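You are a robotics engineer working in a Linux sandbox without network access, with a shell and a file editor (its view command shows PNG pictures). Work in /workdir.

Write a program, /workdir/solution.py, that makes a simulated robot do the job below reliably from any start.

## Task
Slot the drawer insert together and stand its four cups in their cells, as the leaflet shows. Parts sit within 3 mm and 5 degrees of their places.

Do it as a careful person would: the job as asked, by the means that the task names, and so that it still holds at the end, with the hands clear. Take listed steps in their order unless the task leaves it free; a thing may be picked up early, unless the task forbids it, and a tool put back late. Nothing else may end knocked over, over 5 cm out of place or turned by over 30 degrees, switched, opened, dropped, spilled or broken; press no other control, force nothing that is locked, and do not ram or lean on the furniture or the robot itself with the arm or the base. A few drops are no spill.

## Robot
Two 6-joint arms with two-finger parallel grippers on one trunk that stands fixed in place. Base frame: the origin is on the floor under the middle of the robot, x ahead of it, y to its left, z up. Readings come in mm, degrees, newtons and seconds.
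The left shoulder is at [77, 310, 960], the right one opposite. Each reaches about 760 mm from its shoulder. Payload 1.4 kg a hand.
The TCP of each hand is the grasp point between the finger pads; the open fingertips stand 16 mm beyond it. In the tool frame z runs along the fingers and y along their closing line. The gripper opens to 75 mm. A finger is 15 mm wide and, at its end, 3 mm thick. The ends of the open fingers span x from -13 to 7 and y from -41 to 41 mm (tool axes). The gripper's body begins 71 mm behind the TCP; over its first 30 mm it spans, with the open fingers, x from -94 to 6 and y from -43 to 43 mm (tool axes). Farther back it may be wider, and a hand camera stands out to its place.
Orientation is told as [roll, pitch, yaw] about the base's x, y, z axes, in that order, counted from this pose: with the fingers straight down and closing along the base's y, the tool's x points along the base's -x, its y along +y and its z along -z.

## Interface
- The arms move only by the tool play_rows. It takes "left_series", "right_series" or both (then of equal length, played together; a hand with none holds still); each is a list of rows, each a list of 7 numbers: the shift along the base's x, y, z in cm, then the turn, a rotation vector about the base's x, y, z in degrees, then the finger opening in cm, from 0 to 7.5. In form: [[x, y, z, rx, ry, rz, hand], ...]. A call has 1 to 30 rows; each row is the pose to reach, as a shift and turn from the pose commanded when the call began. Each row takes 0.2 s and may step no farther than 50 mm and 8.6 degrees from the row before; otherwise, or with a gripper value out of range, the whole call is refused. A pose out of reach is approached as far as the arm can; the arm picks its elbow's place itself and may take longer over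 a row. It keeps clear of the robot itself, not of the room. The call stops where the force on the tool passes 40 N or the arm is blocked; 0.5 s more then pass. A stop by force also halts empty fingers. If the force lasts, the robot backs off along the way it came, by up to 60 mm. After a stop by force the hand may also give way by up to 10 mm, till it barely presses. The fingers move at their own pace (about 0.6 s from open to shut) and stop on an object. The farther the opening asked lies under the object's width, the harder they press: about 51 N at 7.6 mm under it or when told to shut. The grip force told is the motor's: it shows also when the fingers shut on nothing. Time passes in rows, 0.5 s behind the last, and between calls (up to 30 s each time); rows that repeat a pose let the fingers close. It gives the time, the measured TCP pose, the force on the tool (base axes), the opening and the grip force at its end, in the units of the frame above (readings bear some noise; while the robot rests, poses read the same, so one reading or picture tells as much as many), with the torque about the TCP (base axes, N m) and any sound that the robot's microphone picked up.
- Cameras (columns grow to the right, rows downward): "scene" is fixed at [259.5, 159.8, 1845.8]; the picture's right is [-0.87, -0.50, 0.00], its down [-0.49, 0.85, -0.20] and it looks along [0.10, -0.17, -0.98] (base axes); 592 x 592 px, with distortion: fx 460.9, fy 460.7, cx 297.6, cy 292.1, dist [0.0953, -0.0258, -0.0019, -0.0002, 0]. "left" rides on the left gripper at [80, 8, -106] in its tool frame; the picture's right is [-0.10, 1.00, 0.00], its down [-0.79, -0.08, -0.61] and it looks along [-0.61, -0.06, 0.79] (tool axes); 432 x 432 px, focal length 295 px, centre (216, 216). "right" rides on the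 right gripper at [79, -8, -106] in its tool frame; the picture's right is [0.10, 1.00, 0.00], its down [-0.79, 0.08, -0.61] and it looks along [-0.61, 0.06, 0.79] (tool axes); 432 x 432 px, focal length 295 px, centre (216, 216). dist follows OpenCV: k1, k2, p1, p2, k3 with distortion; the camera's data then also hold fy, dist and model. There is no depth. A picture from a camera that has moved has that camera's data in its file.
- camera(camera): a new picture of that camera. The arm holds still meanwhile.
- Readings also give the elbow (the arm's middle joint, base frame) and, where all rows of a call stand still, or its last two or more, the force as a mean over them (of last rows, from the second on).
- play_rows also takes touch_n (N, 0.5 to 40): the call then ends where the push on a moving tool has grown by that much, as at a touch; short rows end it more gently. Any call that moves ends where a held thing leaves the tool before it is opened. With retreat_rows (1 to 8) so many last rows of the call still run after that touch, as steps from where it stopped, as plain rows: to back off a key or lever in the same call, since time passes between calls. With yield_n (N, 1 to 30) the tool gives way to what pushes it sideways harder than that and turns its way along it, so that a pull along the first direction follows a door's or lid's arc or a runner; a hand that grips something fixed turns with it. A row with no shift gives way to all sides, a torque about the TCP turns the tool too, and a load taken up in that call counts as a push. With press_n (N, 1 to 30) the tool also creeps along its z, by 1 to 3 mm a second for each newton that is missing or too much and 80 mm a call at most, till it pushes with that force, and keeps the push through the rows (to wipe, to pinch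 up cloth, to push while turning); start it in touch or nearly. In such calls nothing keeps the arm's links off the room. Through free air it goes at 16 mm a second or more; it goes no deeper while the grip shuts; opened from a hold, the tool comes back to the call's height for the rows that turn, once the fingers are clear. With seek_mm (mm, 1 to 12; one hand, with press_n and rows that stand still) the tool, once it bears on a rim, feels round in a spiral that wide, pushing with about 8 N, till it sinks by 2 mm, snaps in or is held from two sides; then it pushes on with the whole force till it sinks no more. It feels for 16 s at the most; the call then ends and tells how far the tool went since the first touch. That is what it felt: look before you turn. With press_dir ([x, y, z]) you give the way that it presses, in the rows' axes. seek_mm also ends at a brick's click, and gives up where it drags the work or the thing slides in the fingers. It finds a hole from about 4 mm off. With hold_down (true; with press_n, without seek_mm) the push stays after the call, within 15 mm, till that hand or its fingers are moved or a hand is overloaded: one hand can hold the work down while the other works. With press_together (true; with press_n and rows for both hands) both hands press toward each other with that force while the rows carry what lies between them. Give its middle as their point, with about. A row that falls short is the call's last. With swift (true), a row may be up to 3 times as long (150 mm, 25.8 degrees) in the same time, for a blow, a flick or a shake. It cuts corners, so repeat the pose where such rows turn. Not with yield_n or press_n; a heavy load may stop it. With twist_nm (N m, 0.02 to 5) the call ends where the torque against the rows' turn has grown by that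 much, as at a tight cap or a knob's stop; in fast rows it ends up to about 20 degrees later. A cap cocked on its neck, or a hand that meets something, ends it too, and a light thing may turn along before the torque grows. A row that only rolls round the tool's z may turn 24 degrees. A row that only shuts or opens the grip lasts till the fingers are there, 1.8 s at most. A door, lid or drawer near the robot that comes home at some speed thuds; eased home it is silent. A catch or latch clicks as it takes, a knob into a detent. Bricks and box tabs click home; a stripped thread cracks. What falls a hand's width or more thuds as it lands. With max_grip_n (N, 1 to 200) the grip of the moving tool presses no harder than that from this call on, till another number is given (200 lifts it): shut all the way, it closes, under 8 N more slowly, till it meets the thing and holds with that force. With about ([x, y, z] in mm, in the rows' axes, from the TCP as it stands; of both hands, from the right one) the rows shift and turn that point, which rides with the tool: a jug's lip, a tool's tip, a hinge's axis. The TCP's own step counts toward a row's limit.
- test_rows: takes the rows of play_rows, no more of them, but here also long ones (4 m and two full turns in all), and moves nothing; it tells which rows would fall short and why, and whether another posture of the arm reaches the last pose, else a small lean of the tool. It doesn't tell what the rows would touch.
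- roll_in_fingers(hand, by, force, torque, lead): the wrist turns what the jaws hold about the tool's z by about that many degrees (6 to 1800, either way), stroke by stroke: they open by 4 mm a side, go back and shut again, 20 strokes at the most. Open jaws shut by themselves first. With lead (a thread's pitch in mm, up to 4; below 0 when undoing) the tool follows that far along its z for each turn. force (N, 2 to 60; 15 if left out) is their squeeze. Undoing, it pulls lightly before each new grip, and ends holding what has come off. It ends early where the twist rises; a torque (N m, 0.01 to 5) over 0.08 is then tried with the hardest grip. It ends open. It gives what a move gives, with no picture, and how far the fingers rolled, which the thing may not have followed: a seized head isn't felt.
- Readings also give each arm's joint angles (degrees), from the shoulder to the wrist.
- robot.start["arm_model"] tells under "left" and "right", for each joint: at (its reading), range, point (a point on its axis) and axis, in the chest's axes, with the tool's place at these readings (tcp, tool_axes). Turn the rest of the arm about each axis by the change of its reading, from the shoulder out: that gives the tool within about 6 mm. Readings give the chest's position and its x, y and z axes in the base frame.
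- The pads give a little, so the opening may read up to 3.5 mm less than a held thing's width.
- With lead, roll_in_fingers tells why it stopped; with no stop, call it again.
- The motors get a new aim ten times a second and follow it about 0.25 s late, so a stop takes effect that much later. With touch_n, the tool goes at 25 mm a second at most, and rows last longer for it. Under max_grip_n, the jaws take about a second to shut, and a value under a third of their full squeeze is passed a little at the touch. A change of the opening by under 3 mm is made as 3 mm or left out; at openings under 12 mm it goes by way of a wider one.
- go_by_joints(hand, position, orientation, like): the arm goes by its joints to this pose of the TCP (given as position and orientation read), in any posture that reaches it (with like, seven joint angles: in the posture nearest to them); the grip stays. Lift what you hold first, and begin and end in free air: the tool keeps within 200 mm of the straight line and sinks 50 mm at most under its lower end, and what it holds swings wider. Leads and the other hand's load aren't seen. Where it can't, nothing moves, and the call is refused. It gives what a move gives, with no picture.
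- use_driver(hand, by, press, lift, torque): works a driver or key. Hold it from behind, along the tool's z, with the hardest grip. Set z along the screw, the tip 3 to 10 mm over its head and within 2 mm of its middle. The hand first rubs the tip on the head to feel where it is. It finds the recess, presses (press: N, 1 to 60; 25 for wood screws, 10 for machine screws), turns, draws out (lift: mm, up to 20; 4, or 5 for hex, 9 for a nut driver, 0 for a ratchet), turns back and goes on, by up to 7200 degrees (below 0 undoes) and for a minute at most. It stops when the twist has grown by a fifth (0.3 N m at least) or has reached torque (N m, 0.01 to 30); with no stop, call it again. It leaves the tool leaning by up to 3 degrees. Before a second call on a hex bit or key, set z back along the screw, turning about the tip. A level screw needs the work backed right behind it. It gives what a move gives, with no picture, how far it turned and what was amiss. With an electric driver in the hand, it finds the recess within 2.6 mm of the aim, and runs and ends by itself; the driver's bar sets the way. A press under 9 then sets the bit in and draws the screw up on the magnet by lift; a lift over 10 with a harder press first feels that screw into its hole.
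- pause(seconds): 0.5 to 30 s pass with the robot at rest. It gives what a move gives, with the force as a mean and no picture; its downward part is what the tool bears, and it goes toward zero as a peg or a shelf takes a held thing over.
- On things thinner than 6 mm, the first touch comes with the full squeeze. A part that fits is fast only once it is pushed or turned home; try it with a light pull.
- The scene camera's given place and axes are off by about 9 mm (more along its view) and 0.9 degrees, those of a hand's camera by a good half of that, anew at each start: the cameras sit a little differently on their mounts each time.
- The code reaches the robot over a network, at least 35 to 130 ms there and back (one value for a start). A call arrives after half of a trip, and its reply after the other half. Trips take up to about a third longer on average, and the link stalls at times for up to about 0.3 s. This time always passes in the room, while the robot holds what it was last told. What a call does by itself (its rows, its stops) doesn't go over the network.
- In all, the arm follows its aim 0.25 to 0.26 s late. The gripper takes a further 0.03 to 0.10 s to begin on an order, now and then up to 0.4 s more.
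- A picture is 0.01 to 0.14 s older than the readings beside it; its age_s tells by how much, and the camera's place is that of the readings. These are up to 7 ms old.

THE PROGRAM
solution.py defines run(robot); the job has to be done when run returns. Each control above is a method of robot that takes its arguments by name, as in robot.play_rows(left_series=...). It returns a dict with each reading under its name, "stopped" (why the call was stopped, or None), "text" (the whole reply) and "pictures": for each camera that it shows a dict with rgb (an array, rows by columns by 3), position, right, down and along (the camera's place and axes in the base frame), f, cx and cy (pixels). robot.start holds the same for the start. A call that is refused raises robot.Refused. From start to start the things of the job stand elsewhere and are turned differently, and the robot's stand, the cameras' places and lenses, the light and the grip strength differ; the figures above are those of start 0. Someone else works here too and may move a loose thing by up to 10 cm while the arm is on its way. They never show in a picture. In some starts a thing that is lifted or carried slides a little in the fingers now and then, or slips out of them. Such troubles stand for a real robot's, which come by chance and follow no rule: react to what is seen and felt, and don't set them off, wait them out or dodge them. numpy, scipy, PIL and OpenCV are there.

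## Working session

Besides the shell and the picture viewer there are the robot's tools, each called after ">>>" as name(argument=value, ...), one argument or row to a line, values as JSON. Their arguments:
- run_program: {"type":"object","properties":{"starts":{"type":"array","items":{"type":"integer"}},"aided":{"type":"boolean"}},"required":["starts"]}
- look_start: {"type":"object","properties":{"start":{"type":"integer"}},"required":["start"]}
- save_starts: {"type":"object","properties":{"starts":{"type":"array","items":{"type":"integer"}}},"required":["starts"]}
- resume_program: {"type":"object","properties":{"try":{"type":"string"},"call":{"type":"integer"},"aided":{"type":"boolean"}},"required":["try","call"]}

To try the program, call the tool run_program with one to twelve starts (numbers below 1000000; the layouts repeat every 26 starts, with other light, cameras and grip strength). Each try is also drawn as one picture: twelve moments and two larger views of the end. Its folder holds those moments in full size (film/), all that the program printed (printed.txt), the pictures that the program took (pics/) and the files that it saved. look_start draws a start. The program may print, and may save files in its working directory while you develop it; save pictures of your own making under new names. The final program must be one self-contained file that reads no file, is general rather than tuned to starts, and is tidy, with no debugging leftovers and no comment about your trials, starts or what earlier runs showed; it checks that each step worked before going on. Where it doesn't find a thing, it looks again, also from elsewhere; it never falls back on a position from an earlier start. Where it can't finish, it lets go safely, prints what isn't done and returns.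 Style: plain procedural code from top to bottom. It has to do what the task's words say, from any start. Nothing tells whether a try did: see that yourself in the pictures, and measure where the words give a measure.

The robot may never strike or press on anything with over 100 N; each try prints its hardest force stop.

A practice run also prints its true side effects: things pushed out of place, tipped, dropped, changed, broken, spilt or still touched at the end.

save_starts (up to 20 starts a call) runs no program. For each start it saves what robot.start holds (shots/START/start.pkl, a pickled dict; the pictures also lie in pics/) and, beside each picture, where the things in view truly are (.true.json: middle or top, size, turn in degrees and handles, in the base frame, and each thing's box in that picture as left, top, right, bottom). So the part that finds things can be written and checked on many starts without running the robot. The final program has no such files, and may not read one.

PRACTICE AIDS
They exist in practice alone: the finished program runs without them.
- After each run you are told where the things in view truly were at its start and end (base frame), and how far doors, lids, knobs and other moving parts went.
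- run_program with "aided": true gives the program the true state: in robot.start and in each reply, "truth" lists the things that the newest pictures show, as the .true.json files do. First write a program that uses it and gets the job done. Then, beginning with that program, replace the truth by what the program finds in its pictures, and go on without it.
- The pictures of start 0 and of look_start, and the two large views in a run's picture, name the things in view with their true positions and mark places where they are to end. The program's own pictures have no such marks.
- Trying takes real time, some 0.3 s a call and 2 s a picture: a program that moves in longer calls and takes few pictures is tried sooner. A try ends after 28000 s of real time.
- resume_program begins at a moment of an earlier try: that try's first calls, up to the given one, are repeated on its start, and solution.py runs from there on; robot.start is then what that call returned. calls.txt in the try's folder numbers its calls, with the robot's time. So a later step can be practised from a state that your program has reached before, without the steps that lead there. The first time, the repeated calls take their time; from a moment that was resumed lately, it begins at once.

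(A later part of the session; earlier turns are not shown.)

>>> run_program(
  starts=[0,37,46],
)

```text
start 0: the program ran to its end; ended at 893 s after 597 calls; force stops 0; side effects: none; picture: runs/011_start0/film.png
truly, at the start (base frame, mm): insert frame middle [520.0, 0.0, 768.0], turned -91.0 degrees; short divider middle [525.0, 279.0, 765.0], turned 0.0 degrees; short divider middle [525.0, 211.0, 765.0], turned 0.0 degrees; long divider middle [525.0, 313.0, 765.0], turned 0.0 degrees; long divider middle [525.0, 245.0, 765.0], turned 0.0 degrees; long divider middle [525.0, 177.0, 765.0], turned 0.0 degrees; walnut rest bar middle [525.0, -160.0, 757.0], turned 0.0 degrees; teal insert cup middle [720.0, -299.0, 773.0], turned -161.0 degrees; white insert cup middle [365.0, -224.0, 773.0], turned 28.0 degrees; white insert cup middle [454.0, -305.0, 773.0], turned -87.0 degrees; teal insert cup middle [371.0, -310.0, 773.0], turned -159.0 degrees; brown mailer left front ear middle [397.0, -478.0, 741.0], turned to -0.0 degrees (shut 90.0, open 0.0); brown mailer front wall middle [396.0, -600.0, 741.0], turned to 0.0 degrees (shut 90.0, open 0.0); brown mailer left outer wall middle [490.0, -469.0, 741.0], turned to 0.0 degrees (shut 90.0, open 0.0); brown mailer left wall top middle [490.0, -433.0, 741.0], turned to 0.0 degrees (shut 90.0, open 0.0); brown mailer left inner wall middle [490.0, -398.0, 741.0], turned to 0.0 degrees (shut 90.0, open 0.0)
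truly, at the end (base frame, mm): insert frame middle [497.0, 7.0, 768.0], turned -91.0 degrees; short divider middle [512.0, 6.0, 771.0], turned -91.0 degrees; short divider middle [575.0, 5.0, 771.0], turned -91.0 degrees; long divider middle [498.0, 67.0, 771.0], turned -1.0 degrees; long divider middle [497.0, 7.0, 771.0], turned -1.0 degrees; long divider middle [495.0, -54.0, 771.0], turned -1.0 degrees; walnut rest bar middle [427.0, 8.0, 789.0], turned 89.0 degrees; teal insert cup middle [544.0, -85.0, 779.0], turned 179.0 degrees; white insert cup middle [607.0, -25.0, 779.0], turned -1.0 degrees; white insert cup middle [545.0, 37.0, 779.0], turned -91.0 degrees; teal insert cup middle [610.0, 96.0, 779.0], turned 179.0 degrees; brown mailer left front ear middle [397.0, -478.0, 741.0], turned to -0.0 degrees (shut 90.0, open 0.0); brown mailer front wall middle [396.0, -600.0, 741.0], turned to 0.0 degrees (shut 90.0, open 0.0); brown mailer left wall top middle [490.0, -433.0, 741.0], turned to 0.0 degrees (shut 90.0, open 0.0); brown mailer left outer wall middle [490.0, -469.0, 741.0], turned to 0.0 degrees (shut 90.0, open 0.0); brown mailer left inner wall middle [490.0, -398.0, 741.0], turned to 0.0 degrees (shut 90.0, open 0.0)
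truly, parts that move: brown mailer left front ear turns from 90 (shut) to 0 (open) degrees: -0 at the start, -0 to -0 on the way, -0 at the end; brown mailer front wall turns from 90 (shut) to 0 (open) degrees: 0 at the start, 0 to 0 on the way, 0 at the end; brown mailer left outer wall turns from 90 (shut) to 0 (open) degrees: 0 at the start, 0 to 0 on the way, 0 at the end; brown mailer left wall top turns from 90 (shut) to 0 (open) degrees: 0 at the start, 0 to 0 on the way, 0 at the end; brown mailer left inner wall turns from 90 (shut) to 0 (open) degrees: 0 at the start, 0 to 0 on the way, 0 at the end; brown mailer left back ear turns from 90 (shut) to 0 (open) degrees: 0 at the start, 0 to 0 on the way, 0 at the end; brown mailer left lid wing turns from 90 (shut) to 0 (open) degrees: 0 at the start, 0 to 0 on the way, 0 at the end

start 37: the program ran to its end; ended at 959 s after 612 calls; force stops 0; side effects: none; picture: runs/011_start37/film.png
truly, at the start (base frame, mm): insert frame middle [539.0, -50.0, 768.0], turned 87.0 degrees; short divider middle [525.0, 229.0, 765.0], turned 0.0 degrees; short divider middle [525.0, 161.0, 765.0], turned 0.0 degrees; long divider middle [525.0, 263.0, 765.0], turned 0.0 degrees; long divider middle [525.0, 195.0, 765.0], turned 0.0 degrees; long divider middle [525.0, 127.0, 765.0], turned 0.0 degrees; walnut rest bar middle [525.0, -210.0, 757.0], turned 0.0 degrees; teal insert cup middle [385.0, -343.0, 773.0], turned -105.0 degrees; white insert cup middle [362.0, -242.0, 773.0], turned -4.0 degrees; white insert cup middle [766.0, -288.0, 773.0], turned 163.0 degrees; teal insert cup middle [582.0, -298.0, 773.0], turned -94.0 degrees; brown mailer left front ear middle [397.0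, -528.0, 741.0], turned to -0.0 degrees (shut 90.0, open 0.0); brown mailer front wall middle [396.0, -650.0, 741.0], turned to 0.0 degrees (shut 90.0, open 0.0); brown mailer left wall top middle [490.0, -483.0, 741.0], turned to 0.0 degrees (shut 90.0, open 0.0); brown mailer left outer wall middle [490.0, -519.0, 741.0], turned to 0.0 degrees (shut 90.0, open 0.0); brown mailer left inner wall middle [490.0, -448.0, 741.0], turned to 0.0 degrees (shut 90.0, open 0.0)
truly, at the end (base frame, mm): insert frame middle [517.0, -42.0, 768.0], turned 90.0 degrees; short divider middle [502.0, -42.0, 771.0], turned -90.0 degrees; short divider middle [439.0, -42.0, 771.0], turned -90.0 degrees; long divider middle [516.0, -103.0, 771.0], turned 180.0 degrees; long divider middle [517.0, -42.0, 771.0], turned 180.0 degrees; long divider middle [517.0, 18.0, 771.0], turned 180.0 degrees; walnut rest bar middle [587.0, -42.0, 789.0], turned 89.0 degrees; teal insert cup middle [472.0, 49.0, 779.0], turned 0.0 degrees; white insert cup middle [471.0, -71.0, 779.0], turned 0.0 degrees; white insert cup middle [409.0, -10.0, 779.0], turned -90.0 degrees; teal insert cup middle [404.0, -133.0, 779.0], turned -90.0 degrees; brown mailer left front ear middle [397.0, -528.0, 741.0], turned to -0.0 degrees (shut 90.0, open 0.0); brown mailer left inner wall middle [490.0, -448.0, 741.0], turned to 0.0 degrees (shut 90.0, open 0.0); brown mailer left wall top middle [490.0, -483.0, 741.0], turned to 0.0 degrees (shut 90.0, open 0.0); brown mailer left outer wall middle [490.0, -519.0, 741.0], turned to 0.0 degrees (shut 90.0, open 0.0); brown mailer front wall middle [396.0, -650.0, 741.0], turned to 0.0 degrees (shut 90.0, open 0.0)
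truly, parts that move: brown mailer left front ear turns from 90 (shut) to 0 (open) degrees: -0 at the start, -0 to -0 on the way, -0 at the end; brown mailer front wall turns from 90 (shut) to 0 (open) degrees: 0 at the start, 0 to 0 on the way, 0 at the end; brown mailer left wall top turns from 90 (shut) to 0 (open) degrees: 0 at the start, 0 to 0 on the way, 0 at the end; brown mailer left outer wall turns from 90 (shut) to 0 (open) degrees: 0 at the start, 0 to 0 on the way, 0 at the end; brown mailer left inner wall turns from 90 (shut) to 0 (open) degrees: 0 at the start, 0 to 0 on the way, 0 at the end; brown mailer left back ear turns from 90 (shut) to 0 (open) degrees: 0 at the start, 0 to 0 on the way, 0 at the end; brown mailer left lid wing turns from 90 (shut) to 0 (open) degrees: 0 at the start, 0 to 0 on the way, 0 at the end

start 46: the program ran to its end; ended at 678 s after 460 calls; force stops 0; side effects: none; picture: runs/011_start46/film.png
truly, at the start (base frame, mm): insert frame middle [546.0, 110.0, 768.0], turned -86.0 degrees; short divider middle [525.0, 379.0, 765.0], turned 0.0 degrees; short divider middle [525.0, 311.0, 765.0], turned 0.0 degrees; long divider middle [525.0, 413.0, 765.0], turned 0.0 degrees; long divider middle [525.0, 345.0, 765.0], turned 0.0 degrees; long divider middle [525.0, 277.0, 765.0], turned 0.0 degrees; walnut rest bar middle [525.0, -60.0, 757.0], turned 0.0 degrees; teal insert cup middle [508.0, -128.0, 773.0], turned 22.0 degrees; white insert cup middle [672.0, -233.0, 773.0], turned -23.0 degrees; white insert cup middle [764.0, -72.0, 773.0], turned -24.0 degrees; teal insert cup middle [379.0, -264.0, 773.0], turned 45.0 degrees; brown mailer front wall middle [396.0, -500.0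, 741.0], turned to 0.0 degrees (shut 90.0, open 0.0); brown mailer left front ear middle [397.0, -378.0, 741.0], turned to -0.0 degrees (shut 90.0, open 0.0); brown mailer right front ear middle [397.0, -623.0, 741.0], turned to -0.0 degrees (shut 90.0, open 0.0); brown mailer middle [490.0, -500.0, 741.0], turned -90.0 degrees; brown mailer left outer wall middle [490.0, -369.0, 741.0], turned to 0.0 degrees (shut 90.0, open 0.0)
truly, at the end (base frame, mm): insert frame middle [427.0, 116.0, 768.0], turned -88.0 degrees; short divider middle [442.0, 116.0, 771.0], turned -88.0 degrees; short divider middle [505.0, 118.0, 771.0], turned -88.0 degrees; long divider middle [425.0, 176.0, 771.0], turned 2.0 degrees; long divider middle [427.0, 116.0, 771.0], turned 2.0 degrees; long divider middle [429.0, 55.0, 771.0], turned 2.0 degrees; walnut rest bar middle [357.0, 114.0, 789.0], turned 91.0 degrees; teal insert cup middle [478.0, 26.0, 779.0], turned 2.0 degrees; white insert cup middle [538.0, 90.0, 779.0], turned 2.0 degrees; white insert cup middle [764.0, -72.0, 773.0], turned -24.0 degrees; teal insert cup middle [537.0, 211.0, 779.0], turned 92.0 degrees; brown mailer front wall middle [396.0, -500.0, 741.0], turned to 0.0 degrees (shut 90.0, open 0.0); brown mailer left front ear middle [397.0, -378.0, 741.0], turned to -0.0 degrees (shut 90.0, open 0.0); brown mailer right front ear middle [397.0, -623.0, 741.0], turned to -0.0 degrees (shut 90.0, open 0.0); brown mailer middle [490.0, -500.0, 741.0], turned -90.0 degrees; brown mailer left outer wall middle [490.0, -369.0, 741.0], turned to 0.0 degrees (shut 90.0, open 0.0)
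truly, parts that move: brown mailer front wall turns from 90 (shut) to 0 (open) degrees: 0 at the start, 0 to 0 on the way, 0 at the end; brown mailer left front ear turns from 90 (shut) to 0 (open) degrees: -0 at the start, -0 to -0 on the way, -0 at the end; brown mailer right front ear turns from 90 (shut) to 0 (open) degrees: -0 at the start, -0 to -0 on the way, -0 at the end; brown mailer left outer wall turns from 90 (shut) to 0 (open) degrees: 0 at the start, 0 to 0 on the way, 0 at the end; brown mailer left inner wall turns from 90 (shut) to 0 (open) degrees: 0 at the start, 0 to 0 on the way, 0 at the end; brown mailer left wall top turns from 90 (shut) to 0 (open) degrees: 0 at the start, 0 to 0 on the way, 0 at the end; brown mailer left back ear turns from 90 (shut) to 0 (open) degrees: 0 at the start, 0 to 0 on the way, 0 at the end; brown mailer left lid wing turns from 90 (shut) to 0 (open) degrees: 0 at the start, 0 to 0 on the way, 0 at the end
Not finished: the white cup 2 is out of reach. Not in place: white cup 2.
```

```bash
cd /workdir; ls; ls runs | tail -20; wc -l src/*; cat src/a_geom.py src/b_shapes.py src/c_state.py
```

```text
dev
mont.py
pics
runs
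shots
solution.py
src
start0
summ.py
002_start1
004_start0
005_start26
006_start0
007_start0
008_start0
009_start37
009_start46
009_start54
009_start60
009_start77
009_start90
010_start0
010_start37
011_start0
011_start37
011_start46
  133 src/a_geom.py
  139 src/b_shapes.py
  187 src/c_state.py
  284 src/d_vision.py
  232 src/e_motion.py
  168 src/f_find.py
  181 src/g_hand.py
  235 src/h_job.py
   36 src/z_dev.py
 1595 total
"""Slot the drawer insert together and stand its four cups in their cells.

One Kalman filter holds the true poses of both arms, the cameras and all parts. It is fed by
fitting the parts' edges to the pictures. While one hand works, the other one watches.
Lengths are in mm, angles in degrees, poses are 4 x 4 matrices in the base frame.
"""
import cv2
import numpy as np
from numpy.linalg import inv, norm
from scipy.ndimage import maximum_filter1d
from scipy.spatial.transform import Rotation

HANDS = ("left", "right")
SIDE = {"left": 1, "right": -1}
OTHER = {"left": "right", "right": "left"}


class Mishap(Exception):
    """A step went wrong and has to be begun again."""


class GiveUp(Exception):
    """A step cannot be finished."""


# ---------------------------------------------------------------- geometry

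def turn(vector):
    return cv2.Rodrigues(np.radians(np.asarray(vector, float)))[0]


def turn_vector(R):
    return Rotation.from_matrix(R).as_rotvec(degrees=True)


def pose(p=(0, 0, 0), r=(0, 0, 0)):
    T = np.eye(4)
    T[:3, 3] = p
    T[:3, :3] = r if np.ndim(r) == 2 else turn(r)
    return T


def carry(T, points):
    return np.asarray(points, float) @ T[:3, :3].T + T[:3, 3]


def difference(A, B):
    """Shift and turn that lead from A to B, in A's axes."""
    D = inv(A) @ B
    return np.r_[D[:3, 3], turn_vector(D[:3, :3])]


def between(A, B, share):
    d = difference(A, B) * share
    return A @ pose(d[:3], d[3:])


def raised(T, height):
    return pose([0, 0, height]) @ T


def heading(T):
    return np.degrees(np.arctan2(T[1, 0], T[0, 0]))


def wrap(angle, period=360):
    return (angle + period / 2) % period - period / 2


def tool_pose(p, yaw, lean):
    """Fingers down, leaning forward by lean, with forward turned by yaw from the base's x."""
    return pose(p, turn([0, 0, yaw]) @ turn([0, 180 - lean, 0]))


def corners(box):
    return np.array([[x, y, z] for x in box[:2] for y in box[2:4] for z in box[4:]], float)


# ---------------------------------------------------------------- arm kinematics

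AXES = np.array([[0, 0, 1], [0, 1, 0], [0, 1, 0], [0, 1, 0], [-1, 0, 0], [0, 0, 1]], float)
LINKS = np.array([[20, 0, 0], [0, 0, 264], [-60, 0, 245], [0, 0, 74], [0, 0, 0], [44, 0, 166.3]])
UPPER_ARM, FOREARM, ELBOW_ZERO = 264.0, 252.24, 13.76
JOINT_LOW = np.array([-120, -80, 24, -84, -82, -113])
JOINT_HIGH = np.array([120, 112, 168, 85, 82, 113])


def shoulder_axis(hand):
    return np.array([60.0, 300 * SIDE[hand], 960])


def chain(hand, q):
    """Joint axes, a point on each, and the tool's pose."""
    R, p, axes, points = np.eye(3), shoulder_axis(hand), [], []
    for axis, link, angle in zip(AXES, LINKS, q):
        axes.append(R @ axis)
        points.append(p)
        R = R @ turn(axis * angle)
        p = p + R @ link
    return np.array(axes), np.array(points), pose(p, R)


def solve_joints(hand, T):
    """Joint angles for a tool pose, and the distance from the shoulder to the wrist."""
    x, z = T[:3, 0], T[:3, 2]
    wrist = carry(T, -LINKS[5]) - shoulder_axis(hand)
    swing = np.arctan2(wrist[1], wrist[0])
    out = np.array([np.cos(swing), np.sin(swing), 0])
    across = np.array([-out[1], out[0], 0])
    link = np.array([z @ out, z[2]])
    link /= norm(link)
    end = np.array([norm(wrist[:2]) - LINKS[0, 0], wrist[2]]) - LINKS[3, 2] * link
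    bend = np.arccos(np.clip((end @ end - UPPER_ARM ** 2 - FOREARM ** 2) / (2 * UPPER_ARM * FOREARM), -1, 1))
    lift = np.arctan2(*end) - np.arctan2(FOREARM * np.sin(bend), UPPER_ARM + FOREARM * np.cos(bend))
    hinge = np.cross(across, z)
    q = np.degrees([swing, lift, bend, np.arctan2(*link) % (2 * np.pi) - lift - bend,
                    np.arcsin(z @ across), np.arctan2(np.cross(hinge, x) @ z, hinge @ x)])
    return q + [0, 0, ELBOW_ZERO, -ELBOW_ZERO, 0, 0], norm(end)


def point_jacobian(hand, q, point=(0, 0, 0)):
    """Shift of a point on the tool, and the tool's turn, for one degree of each joint."""
    axes, points, T = chain(hand, q)
    return np.vstack([np.radians(np.cross(axes, carry(T, point) - points)).T, axes.T])


def wrist_load(hand, q):
    """Torque of the hand's weight about each joint (N m), for the three wrist joints only."""
    axes, points, T = chain(hand, q)
    torque = (np.cross(carry(T, [-35, 0, -100]) - points, [0, 0, -0.009]) * axes).sum(1)
    return torque * [0, 0, 0, 1, 1, 1]


# ---------------------------------------------------------------- shapes

TABLE_Z, TABLE_EDGE = 740.0, 320.0
FRAME_X, FRAME_Y, FRAME_H, WALL, SHELL, FLOOR = 150, 130, 56, 12, 7, 6   # half sizes, then thicknesses
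LONG_GROOVES, SHORT_GROOVES, BAR_X = (-60.5, 0, 60.5), (78, 15), -69.5
CUP_RIM, CUP_FOOT, CUP_H = 25.9, 24.4, 66   # half widths and height
RIM_ROUND, FOOT_ROUND, CUP_ROUND = 1.35, 2, 4.8
BIRCH, CHERRY, WALNUT, TABLE_TOP = (240, 205, 145), (225, 145, 95), (130, 95, 80), (125, 98, 84)
CUP_COLOURS = {"white": (235, 230, 222), "teal": (50, 135, 135)}
RACK = {"long 1": -68, "short 1": -34, "long 2": 0, "short 2": 34, "long 3": 68}   # places across the rack
CUPS = ("teal cup 1", "teal cup 2", "white cup 1", "white cup 2")


def inside(boxes, points):
    p = points[:, None]
    return ((p > boxes[:, 0::2]) & (p < boxes[:, 1::2])).all(2).any(1)


def cut_up(a, b, step):
    """Middles and half spans of the pieces of a straight edge."""
    a, b = np.asarray(a, float), np.asarray(b, float)
    n = max(1, round(norm(b - a) / step))
    return [(a + (b - a) * (k + 0.5) / n, (b - a) * 0.4 / n) for k in range(n)]


def box_edges(boxes, step):
    """Pieces of all true edges of a union of boxes."""
    pieces = []
    for axis in range(3):
        order = [axis, (axis + 1) % 3, (axis + 2) % 3]
        back = np.argsort(order)
        cuts = np.unique(boxes[:, 2 * axis:2 * axis + 2])
        middles = (cuts[1:] + cuts[:-1]) / 2
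        for u, v in sorted({(b[2 * order[1] + i], b[2 * order[2] + j]) for b in boxes for i in (0, 1) for j in (0, 1)}):
            filled = np.array([inside(boxes, np.c_[middles, middles * 0 + u + du, middles * 0 + v + dv][:, back])
                               for du in (-0.05, 0.05) for dv in (-0.05, 0.05)]).T
            ends = [0, *(np.flatnonzero((filled[1:] != filled[:-1]).any(1)) + 1), len(middles)]
            for i, j in zip(ends, ends[1:]):
                if filled[i].sum() % 2:
                    pieces += cut_up(np.array([cuts[i], u, v])[back], np.array([cuts[j], u, v])[back], step)
    return pieces


def make_shape(boxes, colour, pieces=(), dark=(), bulges=None):
    """Boxes hide what lies behind them; pieces of edges are looked for; dark boxes lie in shade.

    A rounded edge is given by its axis and its bulge, which leads from there to the middle of its surface.
    """
    pieces = np.array(pieces, float).reshape(-1, 2, 3)
    boxes = np.array(boxes, float).reshape(-1, 6)
    return {"boxes": boxes, "size": boxes[:, 1::2].max(0, initial=0), "colour": np.log(colour),
            "middles": pieces[:, 0], "spans": pieces[:, 1], "dark": np.array(dark, float).reshape(-1, 6),
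            "bulges": np.zeros((len(pieces), 3)) if bulges is None else np.array(bulges, float)}


def spaced(half, slots, width):
    """The stretches of -half .. half that the slots leave standing."""
    ends = [-half, *[s + k * width / 2 for s in sorted(slots) for k in (-1, 1)], half]
    return list(zip(ends[::2], ends[1::2]))


def frame_shape(facing):
    """The frame with its FRONT towards the robot (facing 1) or away from it (-1)."""
    boxes, dark = [[-FRAME_X, FRAME_X, -FRAME_Y, FRAME_Y, 0, FLOOR]], []
    short_grooves = [facing * x for x in SHORT_GROOVES]
    for s in (1, -1):
        end, end_shell = (sorted([s * FRAME_X, s * (FRAME_X - t)]) for t in (WALL, SHELL))
        side, side_shell = (sorted([s * FRAME_Y, s * (FRAME_Y - t)]) for t in (WALL, SHELL))
        boxes += [[*end_shell, -FRAME_Y, FRAME_Y, 0, FRAME_H], [-FRAME_X, FRAME_X, *side_shell, 0, FRAME_H]]
        boxes += [[*end, *part, 0, FRAME_H] for part in spaced(FRAME_Y, LONG_GROOVES, 6.6)]
        boxes += [[*part, *side, 0, FRAME_H] for part in spaced(FRAME_X, short_grooves, 6.6)]
        dark += [[end[0] + 0.1, end[1] - 0.1, y - 3.4, y + 3.4, 0, FRAME_H - 0.1] for y in LONG_GROOVES]
        dark += [[x - 3.4, x + 3.4, side[0] + 0.1, side[1] - 0.1, 0, FRAME_H - 0.1] for x in short_grooves]
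    pieces = [(p, d) for p, d in box_edges(np.array(boxes, float), 14) if p[2] > 1 and norm(d) > 3.2]
    return make_shape(boxes, CHERRY, pieces, dark)


def board_shape(half, height, colour, top_slots, top_depth, bottom_slots, bottom_depth):
    """A slotted board along x, standing on z = 0."""
    boxes = [[-half, half, -3, 3, bottom_depth, height - top_depth]]
    boxes += [[*part, -3, 3, bottom_depth, height] for part in spaced(half, top_slots, 7)]
    boxes += [[*part, -3, 3, 0, height - top_depth] for part in spaced(half, bottom_slots, 7)]
    return make_shape(boxes, colour, box_edges(np.array(boxes, float), 11))


def holder_shape():
    boxes = [[x - 12, x + 12, *y, 0, 12] for x in (-90, 90) for y in spaced(14, [0], 7)]
    return make_shape(boxes, BIRCH, box_edges(np.array(boxes, float), 11))


def rack_shape():
    return make_shape([[x - 12, x + 12, *y, 0, 12] for x in (-90, 90) for y in spaced(82, RACK.values(), 7)], BIRCH)


def cup_shape(colour):
    """A square, slightly tapered cup, all of whose edges are rounded."""
    flat, foot, wall, mouth = CUP_RIM - CUP_ROUND, CUP_FOOT - CUP_ROUND, CUP_FOOT - 0.3, CUP_RIM - 2 * RIM_ROUND
    span, top = CUP_FOOT - 0.6 * CUP_ROUND, CUP_H - RIM_ROUND
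    boxes, pieces, bulges = [[-span, span, -span, span, 0, 2]], [], []
    for s in (1, -1):
        body, rim = sorted([s * wall, s * (wall - 1)]), sorted([s * CUP_RIM, s * mouth])
        boxes += [[*body, -span, span, FOOT_ROUND, top - 5], [-span, span, *body, FOOT_ROUND, top - 5],
                  [*rim, -flat, flat, top - 5, top - 0.1], [-flat, flat, *rim, top - 5, top - 0.1]]
    rim = cut_up([CUP_RIM - RIM_ROUND, -flat, top], [CUP_RIM - RIM_ROUND, flat, top], 7)
    edges = [(rim, [1, 0, 1], RIM_ROUND), (rim, [-1, 0, 1], RIM_ROUND),
             (cut_up([CUP_FOOT - FOOT_ROUND, -foot, FOOT_ROUND], [CUP_FOOT - FOOT_ROUND, foot, FOOT_ROUND], 8), [1, 0, -1], FOOT_ROUND),
             (cut_up([foot, foot, 0], [flat, flat, CUP_H], 8)[1:-1], [1, 1, 0], CUP_ROUND)]
    for R in (turn([0, 0, yaw]) for yaw in (0, 90, 180, 270)):
        for line, way, radius in edges:
            pieces += [(R @ middle, R @ half) for middle, half in line]
            bulges += [R @ way * radius / norm(way)] * len(line)
    return make_shape(boxes, CUP_COLOURS[colour], pieces, [[-mouth - 0.1, mouth + 0.1] * 2 + [0, top]], bulges)


def part_shape(name):
    kind = name.split()[0]
    if kind == "short":
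        return board_shape(122, 50, BIRCH, LONG_GROOVES, 25, [], 0)
    if kind == "long":
        return board_shape(142, 50, BIRCH, [BAR_X], 11, SHORT_GROOVES, 25)
    if kind == "bar":
        return board_shape(117, 34, WALNUT, [], 0, LONG_GROOVES, 11)
    return cup_shape(kind)


# Outlines of an open finger in the tool's axes, and rough solids of a finger and the gripper.
FINGER_LINES = [[(6.3, 39.1, 17.3), (9.7, 42.6, -17.4), (13.4, 53.9, -54.3)], [(4.7, 37.5, 18.6), (12, 37.5, -55.2)],
                [(-11.4, 37.5, 9.6), (-44, 37.5, -38.9)]]
FINGER = np.array([[5, 0, 17], [6, 2, 17], [-7, 0, 17], [-7, 2, 17], [13.5, 16.5, -55], [13, 0, -64], [14, 19, -66],
                   [-60, 0, -62], [-60, 19, -62]], float)
GRIPPER_BODY = corners([-94, 10, -48, 48, -110, -66])


def fingers_shape():
    pieces = [piece for line in FINGER_LINES for s in (1, -1) for a, b in zip(line, line[1:])
              for piece in cut_up(np.multiply(a, [1, s, 1]), np.multiply(b, [1, s, 1]), 5)]
    return make_shape([], (60, 60, 60), pieces)


# ---------------------------------------------------------------- the filter

now = {}      # the robot, its last readings, and the filter's mean "x" and covariance "P"
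things = {}   # name -> parent, pose in the parent's frame, place in the filter, shape
arms = {}     # hand -> joint readings, commanded pose, opening, friction bands, place in the filter

PLAY = np.array([0.25, 0.1, 0.1, 0.15, 0.2, 0.2])   # slack between each motor and its link


def add_unknowns(mean, sigma):
    n, k = len(now["x"]), len(mean)
    now["x"] = np.r_[now["x"], mean]
    now["P"] = np.pad(now["P"], (0, k))
    now["P"][n:, n:] = np.diag(np.square(sigma))
    return np.arange(n, n + k)


def declare(name, shape=None):
    things[name] = {"slot": add_unknowns(np.zeros(6), np.zeros(6)), "shape": shape, "parent": None,
                    "pose": np.eye(4), "known": False}


def put(name, parent, T, sigma):
    """Place a thing anew, at pose T in its parent's frame and with that uncertainty."""
    things[name].update(parent=parent, pose=T, known=True)
    slot = things[name]["slot"]
    now["x"][slot] = now["P"][slot] = now["P"][:, slot] = 0
    loosen(name, sigma)


def known(name):
    return name is None or things[name]["known"] and known(things[name]["parent"])


def with_load(name):
    """A thing, and the parts that stand in it."""
    return [name] + [part for part, thing in things.items() if thing["parent"] == name and thing["known"]]


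def size_of(name):
    """Half length, half width and height."""
    return things[name]["shape"]["size"]


def loosen(name, sigma):
    slot = things[name]["slot"]
    now["P"][slot, slot] += np.square(sigma)


def allow_slide(name, shift, angle, guess=0):
    """A held part may have shifted between the pads and swung about them, by about the guessed angle."""
    thing = things[name]
    pads = (inv(where(name)) @ where(thing["parent"]))[:3, 3]
    swing = np.r_[np.radians(np.cross(pads, [0, 1, 0])), 0, 1, 0]
    now["x"][thing["slot"]] += guess * swing
    now["P"][np.ix_(thing["slot"], thing["slot"])] += np.outer(swing, swing) * angle ** 2
    loosen(name, [shift, 0.05, shift, 0.1, 0, 0.1])


def true_joints(hand, q, x):
    offset, slack, give = x[arms[hand]["slot"]].reshape(3, 6)
    return q + offset + slack + give * wrist_load(hand, q)


def true_tool(hand, q, x):
    mount, tool = (x[things[name]["slot"]] for name in (hand + " mount", hand))
    centre = pose(shoulder_axis(hand))
    return (centre @ pose(mount[:3], mount[3:]) @ inv(centre) @ chain(hand, true_joints(hand, q, x))[2]
            @ pose(tool[:3], tool[3:]))


def where(name, x=None):
    """The true pose of a thing, as far as it is known."""
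    x = now["x"] if x is None else x
    if name is None:
        return np.eye(4)
    if name in HANDS:
        return true_tool(name, arms[name]["q"], x)
    thing = things[name]
    d = x[thing["slot"]]
    return where(thing["parent"], x) @ thing["pose"] @ pose(d[:3], d[3:])


def unknowns_of(name):
    if name is None:
        return []
    if name in HANDS:
        return [*things[name]["slot"], *things[name + " mount"]["slot"], *arms[name]["slot"]]
    return [*things[name]["slot"], *unknowns_of(things[name]["parent"])]


def sensitivity(name, seen_from):
    """How a thing's pose, as seen from another one, changes with each unknown."""
    x = now["x"]
    H = np.zeros((6, len(x)))
    back = inv(where(name)) @ where(seen_from)
    for i in set(unknowns_of(name)) ^ set(unknowns_of(seen_from)):
        y = x.copy()
        y[i] += 0.01
        D = back @ inv(where(seen_from, y)) @ where(name, y)
        H[:, i] = np.r_[D[:3, 3], np.degrees([D[2, 1], D[0, 2], D[1, 0]])] / 0.01
    return H


def joints_for(hand, T):
    """The joint readings at which the tool truly is at T, and the arm's stretch there."""
    aim = T
    for _ in range(4):
        q, stretch = solve_joints(hand, aim)
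        aim = chain(hand, q)[2] @ inv(true_tool(hand, q, now["x"])) @ T
    return q, stretch


def read_pose(reply, hand):
    R = Rotation.from_euler("xyz", reply[hand + "_orientation"], degrees=True).as_matrix()
    return pose(reply[hand + "_position"], R @ np.diag([-1.0, 1, -1]))


def read_joints(reply, hand):
    """Joint angles, made finer with the help of the position reading."""
    told = np.delete(reply[hand + "_joint angles"], 2)
    s = SIDE[hand]
    q = told * [-s, 1, 1, 1, s, -s] - [0, 0, 0, 0, 90 * s, 0]
    J = point_jacobian(hand, q)[:3]
    miss = reply[hand + "_position"] - chain(hand, q)[2][:3, 3]
    return q + J.T @ np.linalg.solve(J @ J.T + 9 * np.eye(3), miss)


def take_readings(reply):
    """Follow the arms; the more one has moved, the less sure its true pose is."""
    now["reply"] = {**now["reply"], **reply}
    for hand in HANDS:
        arm = arms[hand]
        q = read_joints(now["reply"], hand)
        step = q - arm["q"]
        arm.update(q=q, gap=now["reply"][hand + "_finger_gap"])
        slack = arm["slot"][6:12]
        kept = np.exp(-np.maximum(np.abs(step) - 0.04, 0) / (2 * PLAY))
        now["x"][slack] = kept * now["x"][slack] - (1 - kept) * np.sign(step) * PLAY * [0.8, 0, 0, 0, 0.5, 0.3]
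        now["P"][slack] *= kept[:, None]
        now["P"][:, slack] *= kept
        now["P"][slack, slack] += (1 - kept ** 2) * (0.8 * PLAY) ** 2
        tool = things[hand]["slot"]
        kept = np.exp(-norm(step) / 60)
        now["x"][tool] *= kept
        now["P"][tool] *= kept
        now["P"][:, tool] *= kept
        loosen(hand, np.sqrt(1 - kept ** 2) * np.array([1.2, 1.2, 1.2, 0.35, 0.35, 0.35]))


def camera_pose(picture):
    u, _, v = np.linalg.svd(np.array([picture["right"], picture["down"], picture["along"]]).T)
    return pose(picture["position"], u @ v)


def begin(robot):
    start = robot.start
    things.clear()
    arms.clear()
    now.update(robot=robot, reply=dict(start), x=np.zeros(0), P=np.zeros((0, 0)), random=np.random.default_rng(0))
    for hand in HANDS:
        slot = add_unknowns([0] * 12 + [0, 0, 0, 1, 1, 1], [1.2, 1.2, 1.5, 2.2, 1.8, 2.2, *PLAY, 0, 0, 0, 0.8, 1, 1.5])
        arms[hand] = {"slot": slot, "q": read_joints(start, hand), "command": read_pose(start, hand),
                      "gap": start[hand + "_finger_gap"], "opening": 75.0, "band": FRICTION.copy(), "holds": None,
                      "adrift": False}
        for name in (hand + " mount", hand, hand + " camera"):
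            declare(name)
        declare(hand + " fingers", fingers_shape())
        put(hand + " mount", None, np.eye(4), [4, 4, 4, 0.5, 0.5, 0.5])
        put(hand, None, np.eye(4), [1.2, 1.2, 1.2, 0.35, 0.35, 0.35])
        put(hand + " camera", hand, inv(read_pose(start, hand)) @ camera_pose(start["pictures"][hand]),
            [3.5, 3.5, 7, 0.45, 0.5, 0.45])
        put(hand + " fingers", hand, np.eye(4), np.zeros(6))
    declare("scene camera")
    put("scene camera", None, camera_pose(start["pictures"]["scene"]), [6, 6, 13, 0.7, 0.7, 0.7])
    declare("table", make_shape([TABLE_EDGE, 1100, -1500, 700, -30, 0], TABLE_TOP))
    put("table", None, pose([0, 0, TABLE_Z]), np.zeros(6))
    declare("frame", frame_shape(1))
    declare("rack", rack_shape())
    declare("holder", holder_shape())
    for name in (*RACK, "bar", *CUPS):
        declare(name, part_shape(name))
    for name, y in RACK.items():
        put(name, "rack", pose([0, y, 0]), [2, 0.5, 0.1, 1, 0.05, 0.2])
    put("bar", "holder", np.eye(4), [2, 0.5, 0.1, 1, 0.05, 0.2])
```

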